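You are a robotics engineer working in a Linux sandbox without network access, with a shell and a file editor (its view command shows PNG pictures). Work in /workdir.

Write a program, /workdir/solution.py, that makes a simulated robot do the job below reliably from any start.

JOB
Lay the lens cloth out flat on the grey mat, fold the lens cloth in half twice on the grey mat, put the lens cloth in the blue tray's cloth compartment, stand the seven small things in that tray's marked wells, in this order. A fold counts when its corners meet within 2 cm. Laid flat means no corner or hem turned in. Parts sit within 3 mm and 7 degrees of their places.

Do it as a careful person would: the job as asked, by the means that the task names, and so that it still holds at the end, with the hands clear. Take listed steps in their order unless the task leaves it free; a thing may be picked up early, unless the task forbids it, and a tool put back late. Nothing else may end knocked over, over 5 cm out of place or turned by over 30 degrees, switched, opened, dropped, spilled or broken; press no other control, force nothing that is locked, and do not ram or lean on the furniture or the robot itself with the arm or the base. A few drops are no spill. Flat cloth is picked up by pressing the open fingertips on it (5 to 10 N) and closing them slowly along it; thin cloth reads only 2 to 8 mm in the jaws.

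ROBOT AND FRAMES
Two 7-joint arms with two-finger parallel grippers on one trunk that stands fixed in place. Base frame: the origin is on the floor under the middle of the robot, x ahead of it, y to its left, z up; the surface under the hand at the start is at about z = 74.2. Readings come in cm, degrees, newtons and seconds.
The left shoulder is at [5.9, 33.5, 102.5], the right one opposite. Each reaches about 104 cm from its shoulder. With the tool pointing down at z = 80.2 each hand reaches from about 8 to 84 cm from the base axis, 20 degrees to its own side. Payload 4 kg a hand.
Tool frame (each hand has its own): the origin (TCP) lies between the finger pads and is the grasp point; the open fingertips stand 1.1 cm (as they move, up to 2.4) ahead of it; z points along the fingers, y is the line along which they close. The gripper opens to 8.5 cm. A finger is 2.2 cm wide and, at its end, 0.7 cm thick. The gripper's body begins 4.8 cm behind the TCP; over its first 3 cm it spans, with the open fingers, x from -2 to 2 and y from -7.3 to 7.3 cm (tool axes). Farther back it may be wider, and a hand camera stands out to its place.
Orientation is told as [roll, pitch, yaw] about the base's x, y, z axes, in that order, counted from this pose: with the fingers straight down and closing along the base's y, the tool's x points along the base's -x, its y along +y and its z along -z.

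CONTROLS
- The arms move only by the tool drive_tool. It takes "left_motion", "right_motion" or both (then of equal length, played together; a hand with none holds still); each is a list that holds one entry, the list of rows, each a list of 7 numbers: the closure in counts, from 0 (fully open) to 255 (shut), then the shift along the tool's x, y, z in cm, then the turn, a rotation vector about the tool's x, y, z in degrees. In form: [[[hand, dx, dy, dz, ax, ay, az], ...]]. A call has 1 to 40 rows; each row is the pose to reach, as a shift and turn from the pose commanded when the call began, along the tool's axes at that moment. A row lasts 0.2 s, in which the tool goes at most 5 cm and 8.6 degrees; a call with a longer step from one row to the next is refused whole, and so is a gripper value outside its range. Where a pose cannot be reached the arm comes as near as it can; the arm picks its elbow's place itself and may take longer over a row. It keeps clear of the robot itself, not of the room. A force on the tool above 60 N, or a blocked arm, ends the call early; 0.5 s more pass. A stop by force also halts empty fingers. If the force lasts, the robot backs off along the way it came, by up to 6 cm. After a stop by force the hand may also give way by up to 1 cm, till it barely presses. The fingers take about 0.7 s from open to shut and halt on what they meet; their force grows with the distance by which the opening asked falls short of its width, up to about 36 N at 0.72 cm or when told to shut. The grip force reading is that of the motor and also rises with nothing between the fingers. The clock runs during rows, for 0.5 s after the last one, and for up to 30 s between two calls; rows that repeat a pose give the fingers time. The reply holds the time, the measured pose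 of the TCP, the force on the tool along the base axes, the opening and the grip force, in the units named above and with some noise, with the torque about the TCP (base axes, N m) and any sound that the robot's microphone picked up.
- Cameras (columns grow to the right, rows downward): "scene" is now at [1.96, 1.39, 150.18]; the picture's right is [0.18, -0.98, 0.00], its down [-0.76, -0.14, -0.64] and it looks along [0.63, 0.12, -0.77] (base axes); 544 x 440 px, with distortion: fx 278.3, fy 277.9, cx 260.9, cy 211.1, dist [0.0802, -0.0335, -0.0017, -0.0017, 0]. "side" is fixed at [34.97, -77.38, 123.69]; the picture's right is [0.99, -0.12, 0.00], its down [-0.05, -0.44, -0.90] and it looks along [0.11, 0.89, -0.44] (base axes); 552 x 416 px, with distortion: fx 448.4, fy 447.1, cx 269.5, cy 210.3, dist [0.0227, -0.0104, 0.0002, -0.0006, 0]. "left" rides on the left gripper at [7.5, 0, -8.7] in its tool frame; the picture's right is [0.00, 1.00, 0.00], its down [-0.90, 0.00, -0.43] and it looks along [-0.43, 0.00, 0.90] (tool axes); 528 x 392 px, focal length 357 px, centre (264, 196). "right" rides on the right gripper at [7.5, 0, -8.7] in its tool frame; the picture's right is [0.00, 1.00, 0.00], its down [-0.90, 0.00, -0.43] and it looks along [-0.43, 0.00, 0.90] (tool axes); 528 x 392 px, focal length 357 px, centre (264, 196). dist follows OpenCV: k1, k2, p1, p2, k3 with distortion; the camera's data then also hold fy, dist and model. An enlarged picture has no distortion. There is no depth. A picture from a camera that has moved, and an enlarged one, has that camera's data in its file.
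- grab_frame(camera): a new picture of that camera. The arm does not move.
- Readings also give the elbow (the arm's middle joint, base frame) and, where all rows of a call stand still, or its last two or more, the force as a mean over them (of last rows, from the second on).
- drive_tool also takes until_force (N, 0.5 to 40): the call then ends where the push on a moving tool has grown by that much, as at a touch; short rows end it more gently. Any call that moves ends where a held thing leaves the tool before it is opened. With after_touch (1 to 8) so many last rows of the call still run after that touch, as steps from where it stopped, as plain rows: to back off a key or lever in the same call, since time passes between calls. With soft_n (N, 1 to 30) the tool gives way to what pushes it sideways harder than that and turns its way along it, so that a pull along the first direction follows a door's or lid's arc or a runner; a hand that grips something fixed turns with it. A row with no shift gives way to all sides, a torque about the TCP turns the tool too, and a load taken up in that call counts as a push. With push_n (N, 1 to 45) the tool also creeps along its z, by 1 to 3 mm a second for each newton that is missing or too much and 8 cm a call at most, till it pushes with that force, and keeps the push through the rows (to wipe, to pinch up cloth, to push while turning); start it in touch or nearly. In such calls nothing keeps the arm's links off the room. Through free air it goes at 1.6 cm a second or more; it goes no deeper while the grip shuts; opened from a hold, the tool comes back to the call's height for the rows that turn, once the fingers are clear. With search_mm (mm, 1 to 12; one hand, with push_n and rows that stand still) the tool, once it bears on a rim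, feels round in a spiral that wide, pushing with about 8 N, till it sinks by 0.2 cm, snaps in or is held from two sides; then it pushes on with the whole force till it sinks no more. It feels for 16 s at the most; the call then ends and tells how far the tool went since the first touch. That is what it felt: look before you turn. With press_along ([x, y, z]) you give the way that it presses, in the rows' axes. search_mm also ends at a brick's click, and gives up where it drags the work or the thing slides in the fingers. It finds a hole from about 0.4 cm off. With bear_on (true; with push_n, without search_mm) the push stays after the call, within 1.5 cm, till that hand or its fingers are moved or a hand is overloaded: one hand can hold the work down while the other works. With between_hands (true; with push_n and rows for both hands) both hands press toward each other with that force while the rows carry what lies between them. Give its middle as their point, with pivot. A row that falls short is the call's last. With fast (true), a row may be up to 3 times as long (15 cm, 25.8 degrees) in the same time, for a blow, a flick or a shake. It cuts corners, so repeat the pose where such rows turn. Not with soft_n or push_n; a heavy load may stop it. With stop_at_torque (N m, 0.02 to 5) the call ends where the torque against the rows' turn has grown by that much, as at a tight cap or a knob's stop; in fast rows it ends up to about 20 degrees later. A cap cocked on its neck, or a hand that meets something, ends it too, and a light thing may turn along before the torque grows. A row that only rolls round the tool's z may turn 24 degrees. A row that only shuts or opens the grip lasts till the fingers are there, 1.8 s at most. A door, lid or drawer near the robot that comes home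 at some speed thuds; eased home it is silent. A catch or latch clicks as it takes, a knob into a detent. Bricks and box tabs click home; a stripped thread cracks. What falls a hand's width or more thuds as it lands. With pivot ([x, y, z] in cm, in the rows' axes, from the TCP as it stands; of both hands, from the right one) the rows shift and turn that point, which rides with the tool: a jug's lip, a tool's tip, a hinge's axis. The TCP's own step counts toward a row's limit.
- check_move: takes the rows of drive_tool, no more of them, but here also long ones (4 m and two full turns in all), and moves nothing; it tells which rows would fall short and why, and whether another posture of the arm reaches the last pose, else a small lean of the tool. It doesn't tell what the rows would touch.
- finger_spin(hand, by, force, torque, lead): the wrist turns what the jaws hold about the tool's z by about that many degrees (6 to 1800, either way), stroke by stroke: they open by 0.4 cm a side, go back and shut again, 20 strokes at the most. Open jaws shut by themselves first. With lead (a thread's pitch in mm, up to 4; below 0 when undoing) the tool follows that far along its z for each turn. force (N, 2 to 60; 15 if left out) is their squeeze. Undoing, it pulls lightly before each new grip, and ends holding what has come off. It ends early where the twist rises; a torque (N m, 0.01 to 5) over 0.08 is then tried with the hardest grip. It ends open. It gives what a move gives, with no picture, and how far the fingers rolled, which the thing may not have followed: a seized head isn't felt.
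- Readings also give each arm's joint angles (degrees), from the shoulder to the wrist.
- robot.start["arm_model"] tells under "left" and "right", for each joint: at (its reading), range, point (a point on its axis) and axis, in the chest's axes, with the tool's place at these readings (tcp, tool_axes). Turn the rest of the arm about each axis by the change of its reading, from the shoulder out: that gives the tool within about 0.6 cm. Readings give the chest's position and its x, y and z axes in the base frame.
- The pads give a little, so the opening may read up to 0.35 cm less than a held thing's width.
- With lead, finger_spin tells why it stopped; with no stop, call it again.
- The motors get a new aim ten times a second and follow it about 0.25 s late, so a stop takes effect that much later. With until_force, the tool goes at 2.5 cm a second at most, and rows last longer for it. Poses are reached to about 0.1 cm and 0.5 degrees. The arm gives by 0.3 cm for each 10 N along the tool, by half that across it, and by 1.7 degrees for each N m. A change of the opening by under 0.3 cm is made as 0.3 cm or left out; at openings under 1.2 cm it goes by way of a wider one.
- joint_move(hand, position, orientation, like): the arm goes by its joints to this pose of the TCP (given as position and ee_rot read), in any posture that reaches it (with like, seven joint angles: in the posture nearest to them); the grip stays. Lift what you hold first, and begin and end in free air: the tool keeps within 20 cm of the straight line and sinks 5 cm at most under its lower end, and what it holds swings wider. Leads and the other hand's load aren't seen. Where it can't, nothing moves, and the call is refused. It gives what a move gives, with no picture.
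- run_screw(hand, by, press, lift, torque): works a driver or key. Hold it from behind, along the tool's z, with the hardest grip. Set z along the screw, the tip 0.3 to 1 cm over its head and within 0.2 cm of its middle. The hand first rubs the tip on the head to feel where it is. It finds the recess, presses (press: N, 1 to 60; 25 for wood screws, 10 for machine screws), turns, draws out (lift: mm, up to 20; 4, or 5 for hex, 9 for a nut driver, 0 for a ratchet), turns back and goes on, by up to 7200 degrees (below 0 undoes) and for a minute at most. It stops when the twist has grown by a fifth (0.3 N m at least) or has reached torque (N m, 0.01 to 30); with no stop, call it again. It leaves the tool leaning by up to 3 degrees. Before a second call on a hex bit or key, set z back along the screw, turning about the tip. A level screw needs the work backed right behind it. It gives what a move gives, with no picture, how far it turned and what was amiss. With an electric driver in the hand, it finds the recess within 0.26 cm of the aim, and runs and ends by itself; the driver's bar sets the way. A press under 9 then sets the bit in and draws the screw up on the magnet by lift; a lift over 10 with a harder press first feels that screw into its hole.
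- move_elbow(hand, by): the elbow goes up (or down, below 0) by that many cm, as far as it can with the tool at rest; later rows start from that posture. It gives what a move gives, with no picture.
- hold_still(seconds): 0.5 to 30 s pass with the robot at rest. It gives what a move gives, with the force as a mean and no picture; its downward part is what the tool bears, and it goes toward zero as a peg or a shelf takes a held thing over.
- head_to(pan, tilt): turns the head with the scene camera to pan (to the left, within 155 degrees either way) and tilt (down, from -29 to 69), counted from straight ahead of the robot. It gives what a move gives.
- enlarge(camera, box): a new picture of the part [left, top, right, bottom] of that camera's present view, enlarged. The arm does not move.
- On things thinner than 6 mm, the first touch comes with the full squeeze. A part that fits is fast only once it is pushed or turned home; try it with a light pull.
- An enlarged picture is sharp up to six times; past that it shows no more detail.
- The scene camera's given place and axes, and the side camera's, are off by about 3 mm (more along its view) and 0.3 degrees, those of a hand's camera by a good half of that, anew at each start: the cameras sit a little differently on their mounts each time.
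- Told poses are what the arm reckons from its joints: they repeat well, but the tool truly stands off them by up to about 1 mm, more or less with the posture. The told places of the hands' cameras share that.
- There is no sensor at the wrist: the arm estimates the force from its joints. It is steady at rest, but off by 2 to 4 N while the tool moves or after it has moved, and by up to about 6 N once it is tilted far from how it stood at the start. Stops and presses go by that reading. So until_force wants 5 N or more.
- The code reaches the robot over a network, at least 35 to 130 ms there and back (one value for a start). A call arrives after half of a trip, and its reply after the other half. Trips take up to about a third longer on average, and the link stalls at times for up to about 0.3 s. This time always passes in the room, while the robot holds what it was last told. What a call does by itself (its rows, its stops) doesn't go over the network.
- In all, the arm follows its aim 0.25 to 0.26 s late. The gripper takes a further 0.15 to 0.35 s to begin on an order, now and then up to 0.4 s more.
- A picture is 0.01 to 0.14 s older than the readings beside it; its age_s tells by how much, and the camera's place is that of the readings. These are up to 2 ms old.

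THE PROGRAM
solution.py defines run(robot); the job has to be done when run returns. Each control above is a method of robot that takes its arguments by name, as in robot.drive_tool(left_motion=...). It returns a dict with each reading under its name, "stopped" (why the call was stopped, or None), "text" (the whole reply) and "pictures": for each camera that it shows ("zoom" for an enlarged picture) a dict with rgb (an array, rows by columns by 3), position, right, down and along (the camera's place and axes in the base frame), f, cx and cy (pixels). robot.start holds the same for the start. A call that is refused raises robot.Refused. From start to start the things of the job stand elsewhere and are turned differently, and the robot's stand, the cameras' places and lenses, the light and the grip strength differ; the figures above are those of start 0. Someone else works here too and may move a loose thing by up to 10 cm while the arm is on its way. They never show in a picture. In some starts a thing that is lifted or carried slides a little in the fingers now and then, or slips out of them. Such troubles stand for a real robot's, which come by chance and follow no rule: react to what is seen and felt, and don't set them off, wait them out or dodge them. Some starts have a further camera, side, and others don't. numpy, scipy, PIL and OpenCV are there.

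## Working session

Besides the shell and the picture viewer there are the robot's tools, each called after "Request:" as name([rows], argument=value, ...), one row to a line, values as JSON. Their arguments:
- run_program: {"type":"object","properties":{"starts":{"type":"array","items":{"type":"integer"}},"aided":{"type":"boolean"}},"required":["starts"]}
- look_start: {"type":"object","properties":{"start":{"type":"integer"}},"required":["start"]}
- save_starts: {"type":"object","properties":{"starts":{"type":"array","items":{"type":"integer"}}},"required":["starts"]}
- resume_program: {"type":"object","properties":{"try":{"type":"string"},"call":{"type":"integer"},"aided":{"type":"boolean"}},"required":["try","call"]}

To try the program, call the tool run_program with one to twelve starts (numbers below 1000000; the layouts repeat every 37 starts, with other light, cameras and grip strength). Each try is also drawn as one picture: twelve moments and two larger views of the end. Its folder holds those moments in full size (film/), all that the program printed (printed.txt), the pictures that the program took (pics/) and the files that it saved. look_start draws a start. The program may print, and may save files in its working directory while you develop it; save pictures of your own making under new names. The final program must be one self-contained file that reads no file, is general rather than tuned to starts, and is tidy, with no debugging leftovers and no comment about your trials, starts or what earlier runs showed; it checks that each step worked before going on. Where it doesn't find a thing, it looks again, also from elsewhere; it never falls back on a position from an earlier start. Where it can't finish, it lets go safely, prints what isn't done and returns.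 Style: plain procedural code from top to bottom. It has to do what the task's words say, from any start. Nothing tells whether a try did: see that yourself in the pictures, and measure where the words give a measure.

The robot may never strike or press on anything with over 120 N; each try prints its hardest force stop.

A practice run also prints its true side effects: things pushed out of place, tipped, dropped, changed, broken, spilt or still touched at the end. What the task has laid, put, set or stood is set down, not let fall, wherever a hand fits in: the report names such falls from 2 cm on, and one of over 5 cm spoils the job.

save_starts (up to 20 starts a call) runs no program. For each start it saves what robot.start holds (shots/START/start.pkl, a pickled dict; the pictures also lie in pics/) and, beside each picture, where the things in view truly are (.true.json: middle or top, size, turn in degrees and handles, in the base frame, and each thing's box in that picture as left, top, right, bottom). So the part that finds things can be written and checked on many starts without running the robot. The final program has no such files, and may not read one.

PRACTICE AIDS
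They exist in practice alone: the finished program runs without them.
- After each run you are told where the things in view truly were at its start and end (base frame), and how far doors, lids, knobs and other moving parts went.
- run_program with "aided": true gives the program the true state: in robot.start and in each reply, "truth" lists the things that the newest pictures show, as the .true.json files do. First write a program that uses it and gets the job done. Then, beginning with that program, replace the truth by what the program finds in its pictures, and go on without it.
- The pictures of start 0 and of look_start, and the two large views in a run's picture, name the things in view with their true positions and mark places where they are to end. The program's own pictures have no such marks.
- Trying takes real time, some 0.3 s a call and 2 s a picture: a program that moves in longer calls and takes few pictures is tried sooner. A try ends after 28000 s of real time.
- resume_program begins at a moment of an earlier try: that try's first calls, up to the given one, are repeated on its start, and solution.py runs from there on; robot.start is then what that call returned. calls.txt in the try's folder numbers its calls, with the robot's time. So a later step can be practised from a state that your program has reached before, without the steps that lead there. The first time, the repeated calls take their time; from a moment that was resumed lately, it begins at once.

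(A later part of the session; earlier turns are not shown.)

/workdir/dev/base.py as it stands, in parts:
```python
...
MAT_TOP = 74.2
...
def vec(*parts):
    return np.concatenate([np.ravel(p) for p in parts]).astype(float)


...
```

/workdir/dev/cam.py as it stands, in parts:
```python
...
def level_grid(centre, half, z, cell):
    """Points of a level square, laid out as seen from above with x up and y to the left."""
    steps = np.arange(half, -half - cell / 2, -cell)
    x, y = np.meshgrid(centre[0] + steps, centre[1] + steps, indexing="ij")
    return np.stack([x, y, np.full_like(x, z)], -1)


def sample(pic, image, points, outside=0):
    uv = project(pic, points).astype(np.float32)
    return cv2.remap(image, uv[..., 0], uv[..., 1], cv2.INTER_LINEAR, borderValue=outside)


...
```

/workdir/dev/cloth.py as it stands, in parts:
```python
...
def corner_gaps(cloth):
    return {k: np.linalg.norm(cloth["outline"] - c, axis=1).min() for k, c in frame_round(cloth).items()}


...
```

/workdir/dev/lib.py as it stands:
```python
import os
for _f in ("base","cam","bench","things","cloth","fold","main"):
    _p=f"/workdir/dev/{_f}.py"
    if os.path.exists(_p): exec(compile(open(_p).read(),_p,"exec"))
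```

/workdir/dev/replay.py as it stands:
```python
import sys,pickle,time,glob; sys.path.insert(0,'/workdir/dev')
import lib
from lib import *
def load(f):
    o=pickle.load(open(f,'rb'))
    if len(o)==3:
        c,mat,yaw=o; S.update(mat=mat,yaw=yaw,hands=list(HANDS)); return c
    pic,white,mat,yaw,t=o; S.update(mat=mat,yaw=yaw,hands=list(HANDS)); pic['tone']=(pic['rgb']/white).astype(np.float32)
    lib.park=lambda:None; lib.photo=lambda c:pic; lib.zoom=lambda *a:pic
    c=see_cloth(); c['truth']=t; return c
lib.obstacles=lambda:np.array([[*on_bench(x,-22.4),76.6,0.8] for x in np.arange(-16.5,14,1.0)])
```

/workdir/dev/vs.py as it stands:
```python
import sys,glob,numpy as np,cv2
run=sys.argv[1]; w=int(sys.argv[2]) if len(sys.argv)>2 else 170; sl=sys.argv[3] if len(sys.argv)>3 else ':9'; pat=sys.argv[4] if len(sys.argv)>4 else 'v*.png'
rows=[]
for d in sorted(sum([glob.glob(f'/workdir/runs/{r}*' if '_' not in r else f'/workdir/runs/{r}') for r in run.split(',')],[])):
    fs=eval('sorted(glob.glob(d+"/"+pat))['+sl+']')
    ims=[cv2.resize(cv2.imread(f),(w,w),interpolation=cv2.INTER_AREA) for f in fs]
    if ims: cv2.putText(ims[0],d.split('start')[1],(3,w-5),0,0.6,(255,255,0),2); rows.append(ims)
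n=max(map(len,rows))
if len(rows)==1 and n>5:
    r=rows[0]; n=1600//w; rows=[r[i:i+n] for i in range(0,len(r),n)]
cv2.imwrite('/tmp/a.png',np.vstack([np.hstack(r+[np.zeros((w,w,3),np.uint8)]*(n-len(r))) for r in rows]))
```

View /tmp/a.png

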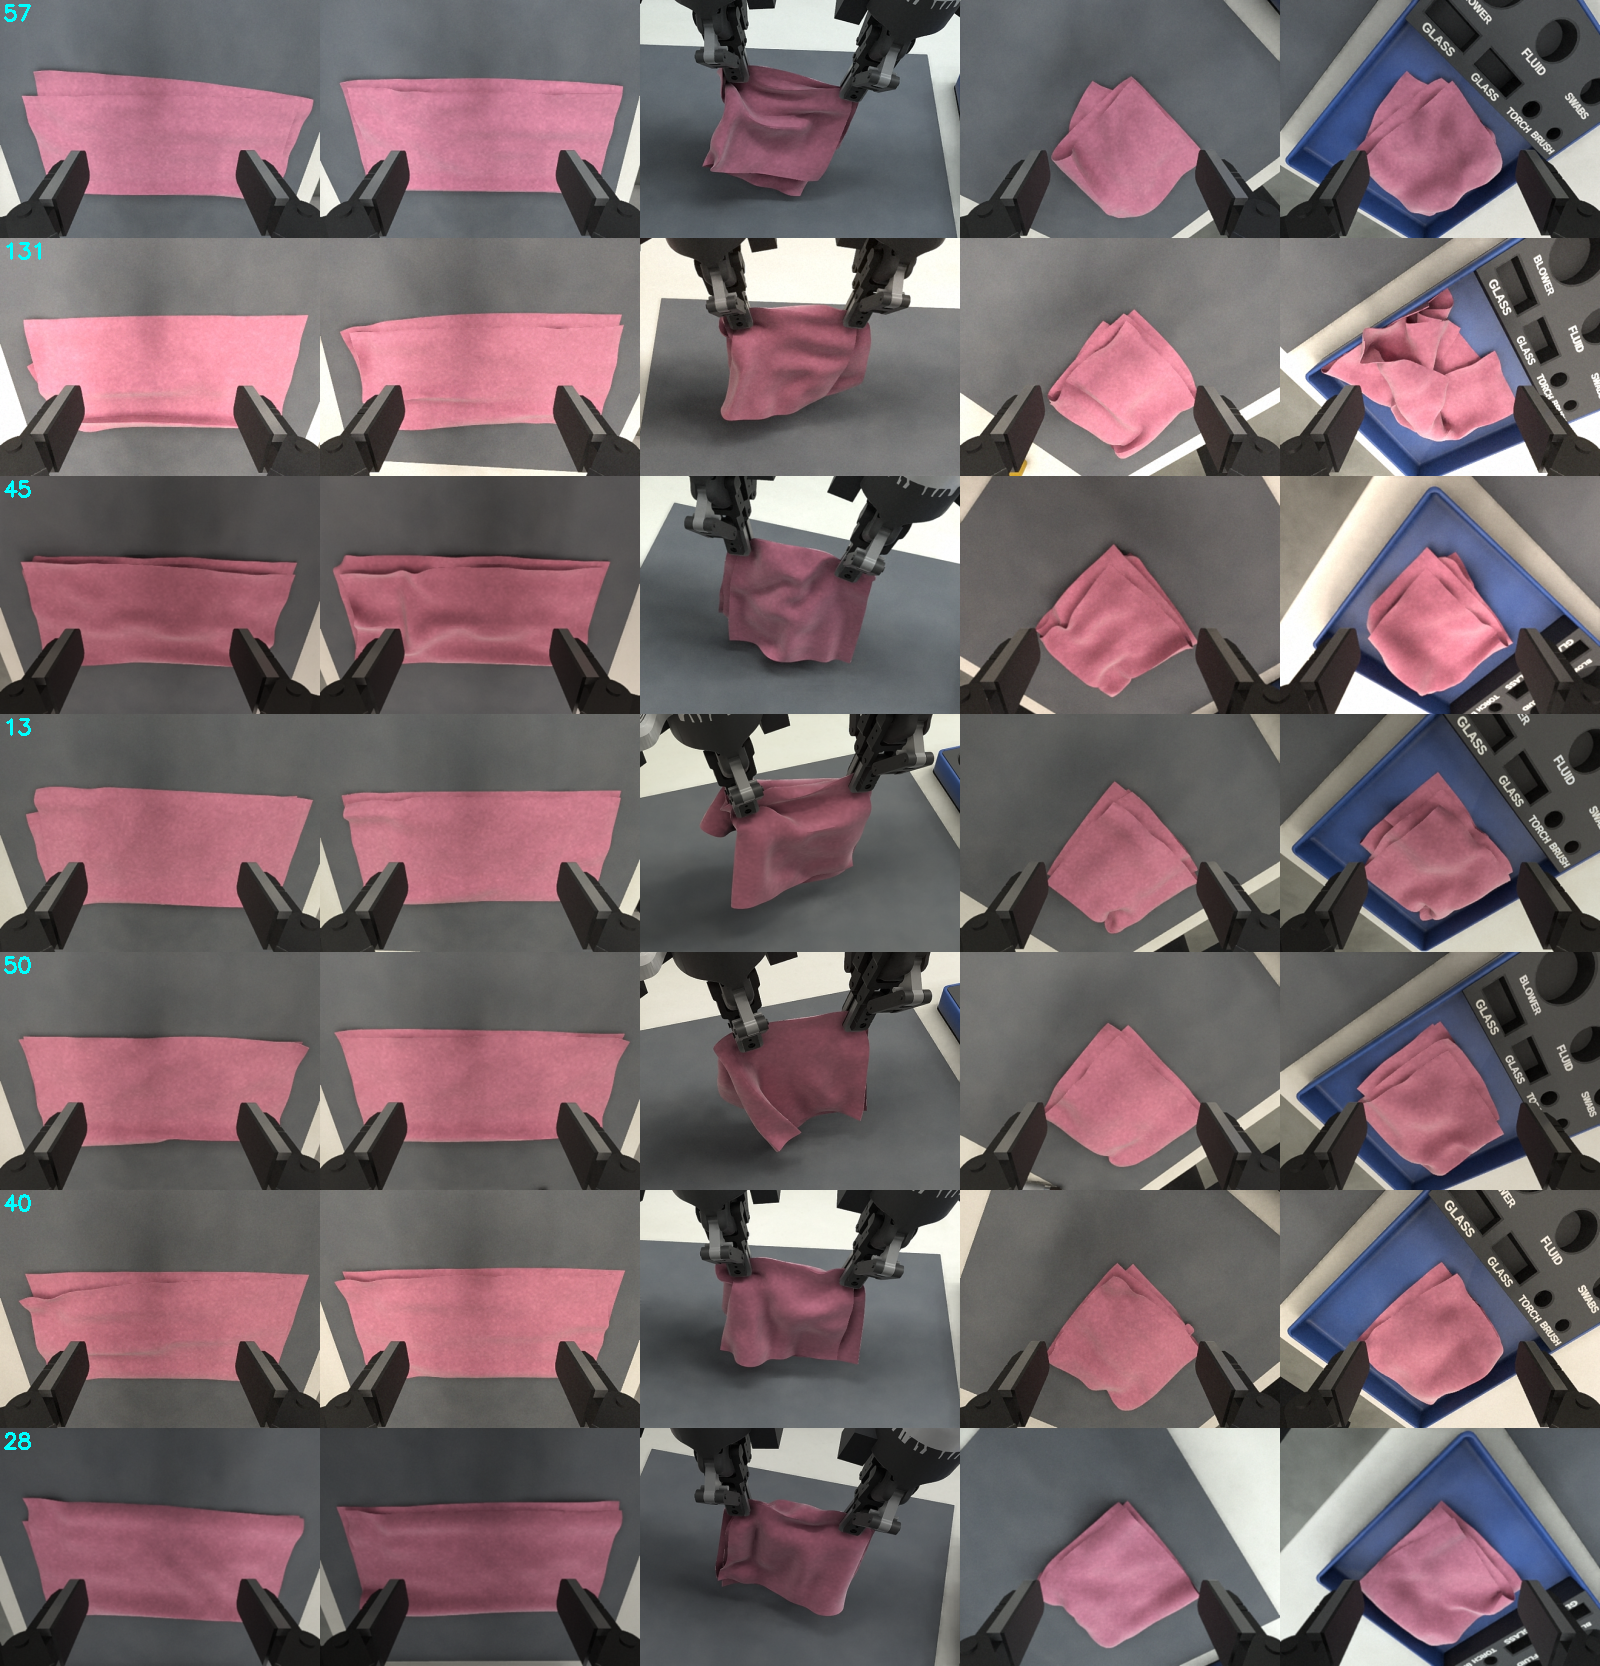

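```bash
cd /workdir; for i in 24 25 26 27 28 29 30; do echo "--e$i"; cat dev/e$i.py | cut -c1-260; done; cat dev/rs.py; for r in 033 034 035 036 037 038 039; do echo "== $r"; grep -vE "^    #" runs/${r}_start3/log.txt | cut -c1-170 | tail -8; done
```

```text
--e24
def tips(h,tag): shot(h,pos(h)+1.0*axes(h)[:,2],4.5,tag)
def run(robot):
    restore(robot,3); c=see_cloth()
    h="right"; fr=frame_round(c); edge=side_middle(fr,(0,-1)); inward=unit(side_middle(fr,(0,1))-edge)
    near=c["outline"][abs((c["outline"]-edge)@left_of(inward))<1.2]; edge=edge+((near-edge)@inward).min()*inward
    op=7.0; out=0.6
    xy=edge+(op/2-out)*inward; lean=3.5*inward
    yaw=min((wrist_yaw(h,vec(xy,77),heading(inward)+s) for s in (90,-90)),key=lambda y:abs(swing(h,vec(xy,77),y)))
    go(h,dict(p=vec(xy,90),yaw=yaw,lean=lean,opening=op),dict(p=vec(xy,77.3)))
    go(h,dict(p=pos(h)-2*UP,step=0.4),until_force=5); st("touch",h); tips(h,"touch")
    p=pos(h)-0.1*UP
    go(h,dict(p=p),dict(p=p+vec(1.8*inward,0),step=0.5),rest=1); st("slide",h); tips(h,"slide 1.8"); print(tc().tolist())
    go(h,dict(p=p+vec(3.6*inward,0),step=0.5),rest=1); st("slide",h); tips(h,"slide 3.6"); shot("side",vec(edge,76),9,"rolled"); print(tc().tolist())
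    p=pos(h); base=p[:2]-op/2*inward; R=tool_axes(yaw)
    play({h:[(vec(base+g/2*inward,MAT_TOP+0.9+tip_ahead(g)),R,g) for g in list(np.linspace(op,1.5,9))]+[(vec(base+0.7*inward,MAT_TOP+0.9+2.4),R,0)]*5}); st("shut",h); tips(h,"shut"); print(tc().tolist())
    go(h,dict(p=pos(h)+vec(1*inward,6),step=1.5),dict(p=pos(h)+vec(2*inward,14),step=1.5),rest=2); shot("side",pos(h)-6*UP,11,"hang"); shot("scene",pos(h)-6*UP,11,"hang"); print(tc().tolist(),spread()); st("hang",h)
    T=on_bench(-6.7,-32); w=-toward(S["yaw"]+90); y=attitude(h)[0]; y-=wrap(y-S["yaw"],180)
    go(h,*[dict(p=vec(T+s*w,z),yaw=y,lean=-a*w,step=2) for s,z,a in ((-20,92,0),(-15,89,10),(-7,85.5,25),(0,82,40),(7.2,78.3,45))])
    shot("scene",vec(T,76),13,"in"); print(tc().tolist(),spread())
    go(h,dict(opening=2.5),rest=3); go(h,dict(p=pos(h)-4*axes(h)[:,2],step=1.5),dict(p=pos(h)+10*UP)); park(h)
    shot("scene",vec(T,76),13,"end"); shot("side",vec(T,76),13,"end"); print(tc().tolist(),spread())
--e25
def tips(h,tag): shot(h,pos(h)+1.0*axes(h)[:,2],4.5,tag)
def run(robot):
    restore(robot,3); c=see_cloth()
    h="right"; fr=frame_round(c); edge=side_middle(fr,(0,-1)); inward=unit(side_middle(fr,(0,1))-edge)
    near=c["outline"][abs((c["outline"]-edge)@left_of(inward))<1.2]; edge=edge+((near-edge)@inward).min()*inward
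    op=4.4; out=0.7
    xy=edge+(op/2-out)*inward; lean=5*inward
    yaw=min((wrist_yaw(h,vec(xy,77),heading(inward)+s) for s in (90,-90)),key=lambda y:abs(swing(h,vec(xy,77),y)))
    go(h,dict(p=vec(xy-0.17*inward,90),yaw=yaw,lean=lean,opening=op),dict(p=vec(xy-0.17*inward,77.5)))
    go(h,dict(p=pos(h)-2*UP,step=0.4),until_force=5); st("touch",h); tips(h,"touch")
    p,R=pos(h),axes(h)
    def row(g): return (p+vec((op-g)/2*inward,tip_ahead(g)-tip_ahead(op)-0.05),R,g)
    play({h:[row(g) for g in np.linspace(op,2.4,6)[1:]]+[row(2.4)]}); st("half",h); tips(h,"half"); print(tc().tolist())
    play({h:[row(g) for g in np.linspace(2.4,1.2,4)[1:]]+[row(0.8)[:2]+(0,)]*5}); st("shut",h); tips(h,"shut"); print(tc().tolist())
    go(h,dict(p=pos(h)+vec(1*inward,6),step=1.5),dict(p=pos(h)+vec(2*inward,14),step=1.5),rest=2); shot("side",pos(h)-6*UP,11,"hang"); shot("scene",pos(h)-6*UP,11,"hang"); print(tc().tolist(),spread()); st("hang",h)
    T=on_bench(-6.7,-32); w=-toward(S["yaw"]+90); y=attitude(h)[0]; y-=wrap(y-S["yaw"],180)
    go(h,*[dict(p=vec(T+s*w,z),yaw=y,lean=-a*w,step=2) for s,z,a in ((-20,92,0),(-15,89,10),(-7,85.5,25),(0,82,40),(5.5,78.3,45))])
    shot("scene",vec(T,76),13,"in"); print(tc().tolist(),spread())
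    go(h,dict(opening=2.5),rest=3); go(h,dict(p=pos(h)-4*axes(h)[:,2],step=1.5),dict(p=pos(h)+10*UP)); park(h)
    shot("scene",vec(T,76),13,"end"); shot("side",vec(T,76),13,"end"); print(tc().tolist(),spread())
--e26
def tips(h,tag): shot(h,pos(h)+1.0*axes(h)[:,2],4.5,tag)
def run(robot):
    restore(robot,3); c=see_cloth()
    h="right"; fr=frame_round(c); edge=side_middle(fr,(0,-1)); inward=unit(side_middle(fr,(0,1))-edge)
    edge=edge+1.0*toward(S["yaw"])
    near=c["outline"][abs((c["outline"]-edge)@left_of(inward))<1.2]; edge=edge+((near-edge)@inward).min()*inward
    op=5.6; out=0.7; tilt=9; a=math.radians(tilt)
    yaw=min((wrist_yaw(h,vec(edge,77),heading(inward)+s) for s in (90,-90)),key=lambda y:abs(swing(h,vec(edge,77),y)))
    R=tool_axes(yaw,tilt*inward); y=vec(inward*math.cos(a),math.sin(a))
    def tcp(s,z,g): return vec(edge+s*inward,MAT_TOP+z)+g/2*y-tip_ahead(g)*R[:,2]
    go(h,dict(p=tcp(-out,14,op),yaw=yaw,lean=tilt*inward,opening=op),dict(p=tcp(-out,1.0,op)))
    go(h,dict(p=pos(h)-2*UP,step=0.4),until_force=5); st("touch",h); tips(h,"touch"); z0=pos(h)[2]-tcp(-out,0,op)[2]; print("z0",z0)
    def row(g): s=op-g; return (tcp(s-out,z0+max(s-2.5,0)*0.25,g),R,g)
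    play({h:[row(g) for g in np.linspace(op,2.6,8)[1:]]+[row(2.6)]}); st("half",h); tips(h,"half"); print(tc().tolist())
    play({h:[row(g) for g in np.linspace(2.6,1.2,4)[1:]]+[row(1.0)[:2]+(0,)]*5}); st("shut",h); tips(h,"shut"); print(tc().tolist())
    T=on_bench(-6.7,-32); w=-toward(S["yaw"]+90); y=attitude(h)[0]; y-=wrap(y-S["yaw"],180)
    T=T+1.0*toward(S["yaw"])
    go(h,dict(p=vec(pos(h)[:2]+1*w,81),lean=-20*w,step=1.5),dict(p=vec(T-15*w,83.5),yaw=y,lean=-30*w,step=1.5),dict(p=vec(T-7*w,83.5),step=1.5)); shot("side",pos(h)-4*UP,11,"over"); shot("scene",pos(h)-4*UP,11,"over"); print(tc().tolist(),spread()); st("over",
    go(h,*[dict(p=vec(T+s*w,z),step=1.5) for s,z in ((0,81),(5.5,78.8))])
    shot("scene",vec(T,76),13,"in"); print(tc().tolist(),spread())
    go(h,dict(opening=2.5),rest=3); go(h,dict(p=pos(h)-4*axes(h)[:,2],step=1.5),dict(p=pos(h)+10*UP)); park(h)
    shot("scene",vec(T,76),13,"end"); shot("side",vec(T,76),13,"end"); print(tc().tolist(),spread())
--e27
def look(tag,xy):
    h="right"
    for k,turn in enumerate((0,90)):
        p=hand_view(h,vec(xy,75),26,S["yaw"]-180+turn)
        dump("%s%d"%(tag,k),({k:v for k,v in p.items() if k!="tone"},tc()))
        shot(h,vec(xy,75),9,tag)
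def run(robot):
    restore(robot,3); h="right"; T=on_bench(-6.7,-32)
    go(h,dict(p=vec(T,95)))
    look("a",T+vec(2,2)); c=tc(); print(c.tolist())
    p=c[2,:2]+vec(-3,-2.5); d=vec(0,2.6)
    go(h,dict(p=vec(p,84),opening=0,yaw=wrist_yaw(h,vec(p,80),-90)),dict(p=vec(p,78.2)),rest=1)
    go(h,dict(p=pos(h)-3*UP,step=0.5),until_force=5); st("touch",h)
    go(h,dict(p=pos(h)-0.0*UP),dict(p=pos(h)+vec(d,0),step=0.7),rest=1); st("drag",h)
    go(h,dict(p=pos(h)+10*UP)); look("b",T+vec(2,2)); print(tc().tolist(),spread())
    park(h); shot("scene",vec(T,76),13,"end"); shot("side",vec(T,76),13,"end"); print(tc().tolist(),spread())
--e28
def tips(h,tag): shot(h,pos(h)+1.0*axes(h)[:,2],4.5,tag)
def plough(h,edge,inward,op=6.8,out=0.7,tilt=4.0):
    xy=edge+(op/2-out)*inward; lean=tilt*inward
    yaw=min((wrist_yaw(h,vec(xy,77),heading(inward)+s) for s in (90,-90)),key=lambda y:abs(swing(h,vec(xy,77),y)))
    go(h,dict(p=vec(pos(h)[:2],max(pos(h)[2],90))),dict(p=vec(xy,90),yaw=yaw,lean=lean,opening=op),dict(p=vec(xy,78)),dict(p=vec(xy,MAT_TOP+0.4+tip_ahead(op)),step=1))
    p,R=pos(h),axes(h)
    play({h:[(p,R,op)]*4+[(p+vec((op-g)/2*inward,0),R,g) for g in np.linspace(op,1.5,11)[1:]]+[(p+vec((op-1.5)/2*inward,0),R,0)]*3},push_n=8); st("plough",h)
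def run(robot):
    restore(robot,3); c=see_cloth()
    h="right"; fr=frame_round(c); edge=side_middle(fr,(0,-1)); inward=unit(side_middle(fr,(0,1))-edge)
    X=toward(S["yaw"]); off=4.4
    edge=edge+off*X
    near=c["outline"][abs((c["outline"]-edge)@left_of(inward))<1.2]; edge=edge+((near-edge)@inward).min()*inward
    plough(h,edge,inward); tips(h,"shut"); print(tc().tolist())
    T=on_bench(-6.7,-32); w=-toward(S["yaw"]+90); y=attitude(h)[0]; y-=wrap(y-S["yaw"],180)
    T=T+off*X
    go(h,dict(p=vec(pos(h)[:2]+1*w,82),lean=-20*w,step=1.5),dict(p=vec(T-15*w-3*X,85.5),yaw=y,lean=-30*w,step=1.5)); shot("side",pos(h)-4*UP,13,"up"); shot("scene",pos(h)-4*UP,13,"up"); print(tc().tolist(),spread()); st("up",h)
    go(h,dict(p=vec(T-7*w-3*X,85),step=1.5)); shot("side",pos(h)-4*UP,13,"over"); shot("scene",pos(h)-4*UP,13,"over"); print(tc().tolist(),spread()); st("over",h)
    go(h,*[dict(p=vec(T+s*w+x*X,z),step=1.5) for s,x,z in ((0,-1.5,81.5),(4.5,0,78.8))])
    shot("scene",vec(T,76),13,"in"); print(tc().tolist(),spread())
    go(h,dict(opening=2.5),rest=3); go(h,dict(p=pos(h)-4*axes(h)[:,2],step=1.5),dict(p=pos(h)+10*UP)); park(h)
    shot("scene",vec(T,76),13,"end"); shot("side",vec(T,76),13,"end"); print(tc().tolist(),spread())
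--e29
def tips(h,tag): shot(h,pos(h)+1.0*axes(h)[:,2],4.5,tag)
def run(robot):
    restore(robot,3); c=see_cloth()
    h="right"; fr=frame_round(c); edge=side_middle(fr,(0,-1)); inward=unit(side_middle(fr,(0,1))-edge)
    X=toward(S["yaw"]); off=4.4
    edge=edge+off*X
    near=c["outline"][abs((c["outline"]-edge)@left_of(inward))<1.2]; edge=edge+((near-edge)@inward).min()*inward
    op=4.6; out=0.6; tilt=4; a=math.radians(tilt)
    yaw=min((wrist_yaw(h,vec(edge,77),heading(inward)+s) for s in (90,-90)),key=lambda y:abs(swing(h,vec(edge,77),y)))
    R=tool_axes(yaw,tilt*inward); y=vec(inward*math.cos(a),math.sin(a))
    go(h,dict(p=vec(edge+(op/2-out-0.15)*inward,90),yaw=yaw,lean=tilt*inward,opening=op),dict(p=vec(edge+(op/2-out-0.15)*inward,77.5)))
    go(h,dict(p=pos(h)-2*UP,step=0.4),until_force=5); st("touch",h); tips(h,"touch")
    inner=pos(h)+tip_ahead(op)*R[:,2]+op/2*y
    def row(g,t):
        a=math.radians(t); R=tool_axes(yaw,t*inward); y=vec(inward*math.cos(a),math.sin(a))
        return (inner-g/2*y-tip_ahead(g)*R[:,2],R,g)
    play({h:[row(g,t) for g,t in ((4.2,4),(3.8,3),(3.6,-2),(3.4,-7),(3.2,-12),(3.0,-17),(3.0,-17))]}); st("half",h); tips(h,"half"); print(tc().tolist())
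    play({h:[row(g,t) for g,t in ((2.6,-17),(2.2,-15),(1.8,-12),(1.4,-8),(0.6,-4),(0,-4),(0,-4),(0,-4),(0,-4))]}); st("shut",h); tips(h,"shut"); print(tc().tolist())
    T=on_bench(-6.7,-32); w=-toward(S["yaw"]+90); y=attitude(h)[0]; y-=wrap(y-S["yaw"],180)
    T=T+off*X
    go(h,dict(p=vec(pos(h)[:2]+1*w,83),lean=-10*w,step=1.5),dict(p=vec(T-15*w-3*X,87.5),yaw=y,lean=-15*w,step=1.5)); shot("side",pos(h)-4*UP,13,"up"); shot("scene",pos(h)-4*UP,13,"up"); print(tc().tolist(),spread()); st("up",h)
    go(h,dict(p=vec(T-5*w-3*X,87),step=1.5)); shot("side",pos(h)-4*UP,13,"over"); shot("scene",pos(h)-4*UP,13,"over"); print(tc().tolist(),spread()); st("over",h)
    go(h,*[dict(p=vec(T+s*w+x*X,z),lean=-t*w,step=1.5) for s,x,z,t in ((1,-2,83,20),(5.5,-0.5,78.6,30))])
    shot("scene",vec(T,76),13,"in"); print(tc().tolist(),spread())
    go(h,dict(opening=2.5),rest=3); go(h,dict(p=pos(h)-4*axes(h)[:,2],step=1.5),dict(p=pos(h)+10*UP)); park(h)
    shot("scene",vec(T,76),13,"end"); shot("side",vec(T,76),13,"end"); print(tc().tolist(),spread())
--e30
def tamp(h,start,shift):
    go(h,dict(p=vec(start,84),opening=0,yaw=wrist_yaw(h,vec(start,80),heading(shift)+90)),dict(p=vec(start,77.3)),rest=1)
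    go(h,dict(p=pos(h)-2*UP,step=0.4),until_force=5); st("touch",h)
    go(h,dict(p=pos(h)+0.05*UP),dict(p=pos(h)+vec(shift,0.05),step=0.5),rest=2); st("push",h); shot(h,pos(h)-2*UP,5,"pushed"); print(tc().tolist(),spread())
    go(h,dict(p=pos(h)+vec(-0.7*unit(shift),0),step=0.5),dict(p=pos(h)+vec(-0.7*unit(shift),8)),rest=2); shot(h,pos(h)-10*UP,7,"after"); print(tc().tolist(),spread())
def run(robot):
    restore(robot,3); h="right"; print(tc().tolist(),spread())
    go(h,dict(p=vec(50,0,95)))
    tamp(h,vec(50.3,-0.8),vec(0,-2.7))
    tamp(h,vec(50.3,-1.0),vec(0,-3.7))
    tamp(h,vec(53.8,-5.5),vec(-2.2,0))
    park(h); shot("scene",vec(45,-10,76),11,"end"); shot("side",vec(45,-10,76),11,"end")

KNOWN={3:((51.543,-5.463),0.024,(268.6,279.1,269.3)),28:((46.414,4.413),-0.136,(197.6,199.2,192.3))}
def restore(robot,k):
    begin(robot); m,y,w=KNOWN[k]
    S.update(mat=vec(m),yaw=y,hands=list(HANDS)); S["white"]["scene"]=vec(w)
    note(S["robot"].hold_still(seconds=0.5))
    S["opening"]={h:width(h) for h in HANDS}; S["scene"]=photo("scene")
    S["mount"]["side"]=np.zeros(6); S["white"]["side"]=200.0
    try: S["side"]=photo("side")
    except Exception as e: S["side"]=None
def shot(cam,c,r,tag=""):
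    base=S.get(cam) if cam in ("scene","side") else photo(cam)
    if base is None: return
    p=zoom(cam,base,[vec(c)+r*d for d in np.r_[np.eye(3),-np.eye(3)]])
    im=np.ascontiguousarray(p["rgb"][...,::-1]); S["j"]=S.get("j",0)+1
    cv2.putText(im,"%d %s"%(S["j"],tag),(5,25),0,0.9,(0,255,255),2); cv2.imwrite("s%02d.png"%S["j"],im)
def tc(): return np.array(truth("lens cloth")[0]["own_corners"])
== 033
slide r 295.9 [44.71, -11.68, 75.98] -184 [0. 3.] F [-1.7, -4.3, 5.1] w 7.15 4.0 
[[51.8, -2.9, 74.3], [51.9, -4.0, 74.3], [51.9, -3.6, 76.2], [51.1, -2.2, 75.2]]
shut r 304.7 [44.53, -14.3, 77.42] -184 [-0.  1.] F [-1.3, 1.2, 3.3] w 0.59 4.8 
[[51.6, -6.8, 74.4], [51.8, -6.5, 74.3], [51.0, -7.8, 75.6], [50.5, -6.5, 75.1]]
[[51.9, -12.1, 81.3], [49.2, -14.8, 75.7], [51.7, -9.3, 84.1], [51.0, -10.4, 81.5]] [ 6.78 10.35  2.91  1.93  3.96  7.5 ]
hang r 308.1 [44.67, -12.23, 91.31] -184 [-0.  0.] F [-0.7, 0.1, 1.0] w 0.4 21.8 
[[52.3, -36.2, 74.5], [49.6, -30.6, 74.6], [51.6, -37.2, 76.2], [51.3, -35.7, 75.2]] [6.22 7.08 1.83 1.32 2.09 5.41]
[[52.4, -36.1, 74.5], [49.6, -30.6, 74.7], [51.9, -37.4, 76.3], [51.4, -35.7, 75.2]] [6.17 7.35 2.09 1.28 2.28 5.43]
== 034
half r 293.3 [44.48, -15.88, 76.76] -184 [-0.  5.] F [-0.4, -2.0, -0.2] w 2.31 0.1 
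[[51.8, -2.9, 74.3], [51.9, -4.0, 74.3], [51.9, -3.9, 76.1], [51.1, -2.4, 75.2]]
shut r 295.9 [44.61, -15.11, 76.96] -184 [-0.  5.] F [-1.0, -2.2, 3.9] w 0.33 9.7 
[[51.9, -2.9, 74.3], [51.9, -4.0, 74.3], [51.9, -3.9, 76.1], [51.2, -2.4, 75.2]]
[[49.4, -12.9, 74.3], [47.4, -13.1, 74.3], [51.1, -10.9, 77.2], [48.5, -11.8, 74.3]] [2.01 5.19 4.   1.42 3.91 1.7 ]
hang r 299.3 [44.64, -13.1, 90.79] -184 [-0.  5.] F [-0.4, 0.6, 0.0] w 0.29 9.3 
[[49.7, -27.6, 75.6], [48.6, -27.6, 75.3], [51.8, -30.3, 75.9], [48.7, -27.6, 76.3]] [1.14 4.23 4.13 1.22 3.43 1.  ]
[[49.5, -27.8, 75.5], [48.4, -27.9, 75.3], [51.5, -30.6, 76.2], [48.4, -27.9, 76.2]] [1.12 4.21 4.11 1.31 3.51 0.9 ]
== 035
half r 293.9 [45.77, -15.22, 76.93] -184 [0. 9.] F [0.1, -1.4, -0.3] w 2.49 0.0 
[[51.8, -2.9, 74.3], [51.9, -4.0, 74.3], [51.9, -3.8, 76.1], [51.1, -2.4, 75.2]]
shut r 296.3 [45.8, -14.36, 77.41] -184 [1. 9.] F [-3.3, -1.8, 3.7] w 0.44 5.2 
[[51.8, -2.8, 74.3], [51.9, -4.0, 74.3], [51.9, -4.0, 75.9], [51.1, -2.2, 75.1]]
[[51.5, -19.2, 74.4], [51.5, -19.6, 74.3], [51.7, -21.3, 75.8], [50.8, -19.1, 74.9]] [0.41 2.28 2.54 0.87 2.53 1.05]
over r 300.1 [45.79, -30.44, 83.29] -180 [-0. 30.] F [0.4, 2.5, 0.7] w 0.24 22.4 
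[[51.5, -29.5, 74.6], [51.6, -29.4, 74.5], [52.0, -32.4, 76.3], [50.6, -29.3, 75.5]] [0.17 3.52 3.49 1.29 3.4  1.42]
[[51.5, -29.5, 74.6], [51.6, -29.4, 74.5], [52.0, -32.4, 76.4], [50.6, -29.3, 75.5]] [0.17 3.57 3.52 1.29 3.45 1.42]
== 036
[[51.5, -29.5, 74.6], [51.6, -29.4, 74.5], [52.0, -32.4, 76.4], [50.6, -29.3, 75.5]]
touch r 322.9 [48.98, -34.9, 77.06] -90 [0. 0.] F [-2.6, -1.7, 1.7] w 0.0 18.0 stopped in row 4 (right hand): the force on the tool changed by as much as was asked; the 
drag r 324.7 [49.03, -32.36, 77.08] -90 [0. 0.] F [-0.5, -2.0, -0.8] w 0.0 18.0 
[[51.5, -29.5, 74.6], [51.6, -29.4, 74.5], [51.9, -29.9, 76.3], [50.5, -28.1, 75.3]] [0.17 1.89 2.49 1.86 1.79 1.88]
[[51.5, -29.5, 74.6], [51.6, -29.4, 74.5], [51.9, -29.9, 76.3], [50.5, -28.1, 75.3]] [0.17 1.89 2.49 1.86 1.79 1.88]
== 037
plough r 294.7 [49.19, -13.53, 76.85] -184 [0. 4.] F [-0.2, -5.3, 7.1] w 0.97 17.4 
[[51.8, -2.9, 74.3], [51.9, -4.0, 74.3], [52.3, -4.7, 76.2], [51.3, -2.5, 75.0]]
[[51.6, -16.6, 74.3], [51.1, -17.6, 74.4], [51.5, -18.5, 76.4], [51.4, -16.1, 74.6]] [1.12 2.23 3.   0.62 2.83 1.54]
up r 297.7 [46.16, -22.31, 85.0] -180 [-0. 30.] F [1.1, 1.4, 0.0] w 0.4 5.4 
[[51.5, -24.1, 74.3], [51.2, -25.0, 74.6], [51.7, -25.6, 76.8], [51.3, -23.6, 74.5]] [0.99 2.33 3.07 0.57 2.92 1.41]
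over r 299.7 [46.27, -30.45, 84.98] -180 [-0. 30.] F [2.3, 1.7, -2.0] w 0.4 5.2 
[[53.8, -30.8, 74.5], [53.4, -31.4, 74.5], [54.3, -33.9, 76.0], [53.4, -30.6, 75.3]] [0.72 3.05 3.49 0.92 3.48 1.13]
[[53.8, -30.8, 74.5], [53.4, -31.4, 74.5], [54.1, -33.7, 76.5], [53.4, -30.5, 75.4]] [0.72 3.13 3.46 1.03 3.54 1.27]
== 038
shut r 296.3 [48.88, -14.68, 77.0] -184 [-0. -4.] F [-3.5, -3.6, 5.6] w 0.2 22.0 
[[51.8, -2.9, 74.3], [51.9, -4.0, 74.3], [52.6, -5.4, 76.0], [51.2, -2.4, 75.0]]
[[51.6, -13.3, 74.3], [51.3, -14.8, 74.4], [52.7, -19.9, 78.7], [51.3, -12.3, 74.7]] [1.53 6.82 8.7  1.12 8.01 2.52]
up r 299.3 [46.24, -22.33, 87.32] -180 [-0. 15.] F [1.1, -0.1, -0.4] w 0.2 22.0 
[[51.0, -21.5, 74.3], [51.0, -23.4, 74.4], [52.6, -29.0, 78.3], [50.5, -20.5, 74.7]] [1.9  7.01 9.47 1.19 8.65 2.96]
over r 301.6 [46.31, -32.43, 86.97] -180 [-0. 16.] F [1.3, 1.5, -1.6] w 0.2 21.6 
[[51.6, -27.6, 76.9], [51.6, -27.7, 74.9], [54.5, -34.0, 76.3], [50.7, -27.7, 77.9]] [2.   7.08 7.53 1.35 7.05 3.13]
[[51.6, -27.6, 76.9], [51.6, -27.7, 74.9], [54.5, -34.3, 76.5], [50.7, -27.7, 77.9]] [2.   7.38 7.74 1.35 7.31 3.13]
== 039
touch r 305.3 [50.3, -1.02, 76.6] 0 [0. 0.] F [-0.2, 0.3, 1.9] w 0.0 16.1 stopped in row 4 (right hand): the force on the tool changed by as much as was asked; the 
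push r 308.1 [50.35, -4.73, 76.67] 0 [0. 0.] F [-0.5, 0.3, 0.1] w 0.0 14.7 
[[51.9, -5.7, 74.6], [51.7, -5.6, 74.4], [51.8, -6.5, 77.5], [51.6, -5.5, 74.5]] [0.3  3.23 3.17 0.37 3.01 0.17]
[[51.9, -4.8, 75.5], [51.7, -5.5, 74.4], [52.2, -5.8, 77.3], [51.7, -4.6, 76.0]] [1.32 2.96 1.84 0.57 2.08 1.84]
touch r 315.3 [53.85, -5.46, 76.6] -90 [-0.  0.] F [-1.0, -1.5, 2.8] w 0.0 15.6 stopped in row 4 (right hand): the force on the tool changed by as much as was asked; the 
push r 317.5 [51.62, -5.46, 76.62] -90 [-0.  0.] F [0.2, 1.3, -0.7] w 0.0 15.7 
[[50.4, -4.8, 77.0], [50.6, -5.5, 74.5], [50.2, -5.8, 78.0], [50.3, -4.8, 77.3]] [2.6  3.54 1.22 0.32 1.43 2.9 ]
[[51.8, -4.6, 75.6], [51.4, -5.1, 74.3], [51.9, -5.4, 77.3], [51.6, -4.3, 76.1]] [1.45 3.06 1.66 0.62 1.88 1.98]
```

```bash
cd /workdir; python3 dev/vs.py 041_start94,041_start8,041_start3,041_start20,041_start9,041_start131,041_start13,041_start28 135 :12; grep -E "see|drag|two|#.*drive" runs/041_start8/log.txt | cut -c1-130 | tail -22; grep -B3 -A3 "60" runs/041_start9/log.txt | grep -B3 -A2 "#.*drive" | cut -c1-200
```

```text
#173 t=380 rt=932 see 14 share 0.99 size [30.25 29.98] gaps [0.96 0.3  0.15 2.42] 0.99 [[-15.7, -14.3], [11.2, -13.7], [15.0, 13.3
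    #177 drive_tool stopped in row 5 (right hand): the held thing left the tool; the commanded pose is now the measured one
#184 t=400 rt=972 see 15 share 0.95 size [29.98 29.56] gaps [0.83 1.15 1.3  2.47] 0.95 [[-15.9, -12.4], [10.4, -13.6], [14.8, 13.5
   two: 5.18 -1 17
#199 t=437 rt=1094 see 16 share 0.79 size [25.16 29.68] gaps [0.74 0.61 1.35 2.65] 0.8 [[-15.8, -14.9], [2.6, -13.7], [6.3, 13.5],
   drag [[5.5, 12.7], [3.1, -13.5]] [[11.6, 1.0], [12.5, 0.3]]
#208 t=454 rt=1131 see 17 share 0.8 size [24.8  30.25] gaps [1.1  0.56 0.87 2.27] 0.82 [[-15.6, -14.9], [3.8, -13.3], [6.4, 13.6],
   drag [[-16.4, 13.5], [-16.9, -13.5]] [[-3.4, 0.2], [-3.1, 0.1]]
#217 t=470 rt=1171 see 18 share 0.8 size [25.22 29.97] gaps [0.6  0.2  1.78 2.3 ] 0.8 [[-16.2, -14.8], [2.3, -12.7], [4.0, 14.6], 
   drag [[3.4, 13.6], [-19.2, 13.6]] [[3.5, 2.8], [-1.7, 3.2]]
#226 t=495 rt=1224 see 19 share 0.79 size [25.15 30.  ] gaps [0.41 0.72 2.2  2.41] 0.81 [[-16.2, -13.5], [1.1, -11.3], [3.3, 16.0]
   two: -1.2 1 17
#241 t=530 rt=1359 see 20 share 0.85 size [27.92 29.88] gaps [0.33 0.4  0.98 2.7 ] 0.85 [[-5.0, -18.2], [17.3, -11.8], [16.4, 13.7
   drag [[-7.0, 10.3], [-4.1, -17.1]] [[-6.3, 1.5], [-8.8, 0.8]]
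#250 t=547 rt=1399 see 21 share 0.96 size [29.8 29.8] gaps [0.45 0.45 0.2  1.98] 0.99 [[-13.7, -17.3], [13.0, -14.7], [15.8, 12.4]
   drag [[14.8, 11.3], [-12.4, 11.3]] [[-0.6, 3.0], [-1.2, 3.0]]
#259 t=570 rt=1442 see 22 share 0.98 size [29.8 30. ] gaps [0.28 0.28 0.2  1.52] 1.0 [[-14.9, -14.6], [12.2, -13.1], [15.0, 15.0],
   drag [[-13.6, 14.2], [-13.8, -13.6]] [[-3.0, -0.0], [-3.0, -0.4]]
#268 t=585 rt=1476 see 23 share 0.98 size [29.95 29.95] gaps [0.34 0.29 0.26 1.6 ] 1.0 [[-17.6, -14.9], [9.6, -13.6], [13.0, 14.1]
    #272 drive_tool stopped in row 5 (left hand): the held thing left the tool; the commanded pose is now the measured one
   two: 1.64 -1 17
#283 t=618 rt=1573 see 24 share 0.91 size [29.78 29.41] gaps [0.56 1.99 2.67 2.28] 0.94 [[-18.6, -12.4], [7.5, -12.9], [10.3, 14.8
   lay [0.15, 0.28] 27.26
   two: -16.86 -1 17
#88 t=194 rt=588 see 5 share 0.4 size [21.38 32.73] gaps [ 9.97  0.64  0.57 12.83] 0.43 [[-0.6, -1.7], [-18.2, -14.9], [1.7, 0.2], [-18.0, 16.3]]
    #92 drive_tool stopped in row 5 (right hand): the force on the tool passed its limit at 60 N (the readings are from after the
   holding [0.97, 0.15]
   pinch left [-2.63  0.75] -144 [-0. -0.] cost 0 w 0.97 err 0.11
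```

View /tmp/a.png

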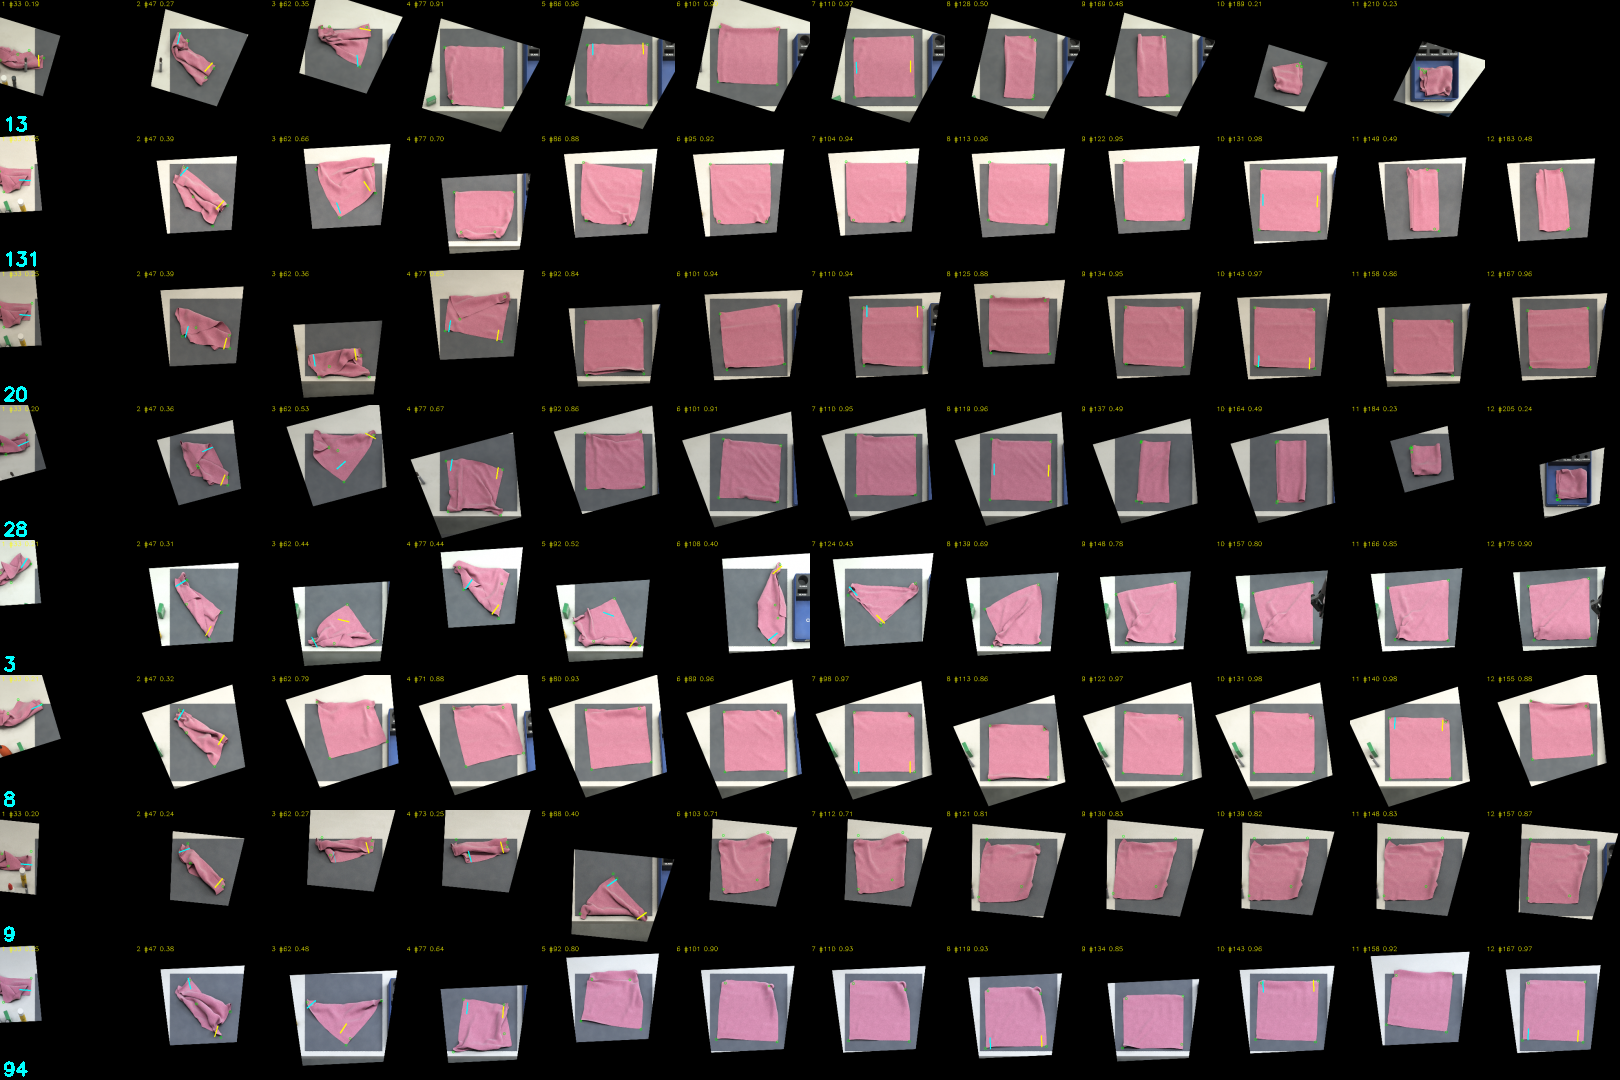

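```bash
cd /workdir; cat > /tmp/f.py <<'E'
import sys; sys.path.insert(0,'/workdir/dev')
from replay import *
rows=[]
for s,ks in ((8,(6,7,9,11,14,22)),(94,(7,8,10,12,14,16)),(20,(6,7,9,10,12,13)),(3,(12,13,14,15,16,17)),(131,(5,6,7,8,9,10))):
    ims=[]
    for k in ks:
        try: c=load('/workdir/runs/041_start%d/c%02d.pkl'%(s,k))
        except Exception: ims.append(np.zeros((267,267,3),np.uint8)); continue
        g=level_grid(c['middle'],20,MAT_TOP,0.15); im=np.ascontiguousarray(sample(c['pic'],c['pic']['rgb'],g)[...,::-1])
        for q in c['truth'][0]['own_corners']: cv2.circle(im,tuple(int(v) for v in ((c['middle']+20-vec(q[:2]))/0.15)[::-1]),3,(0,255,0),1)
        cv2.putText(im,'%d/%d %.2f %s'%(s,k,c['share'],np.round(list(corner_gaps(c).values()),1)),(3,14),0,0.45,(0,255,255),1); ims.append(im[:267,:267])
    rows.append(np.hstack(ims))
cv2.imwrite('/tmp/a.png',np.vstack(rows))
E
python3 /tmp/f.py
```

```text
(no output)
```

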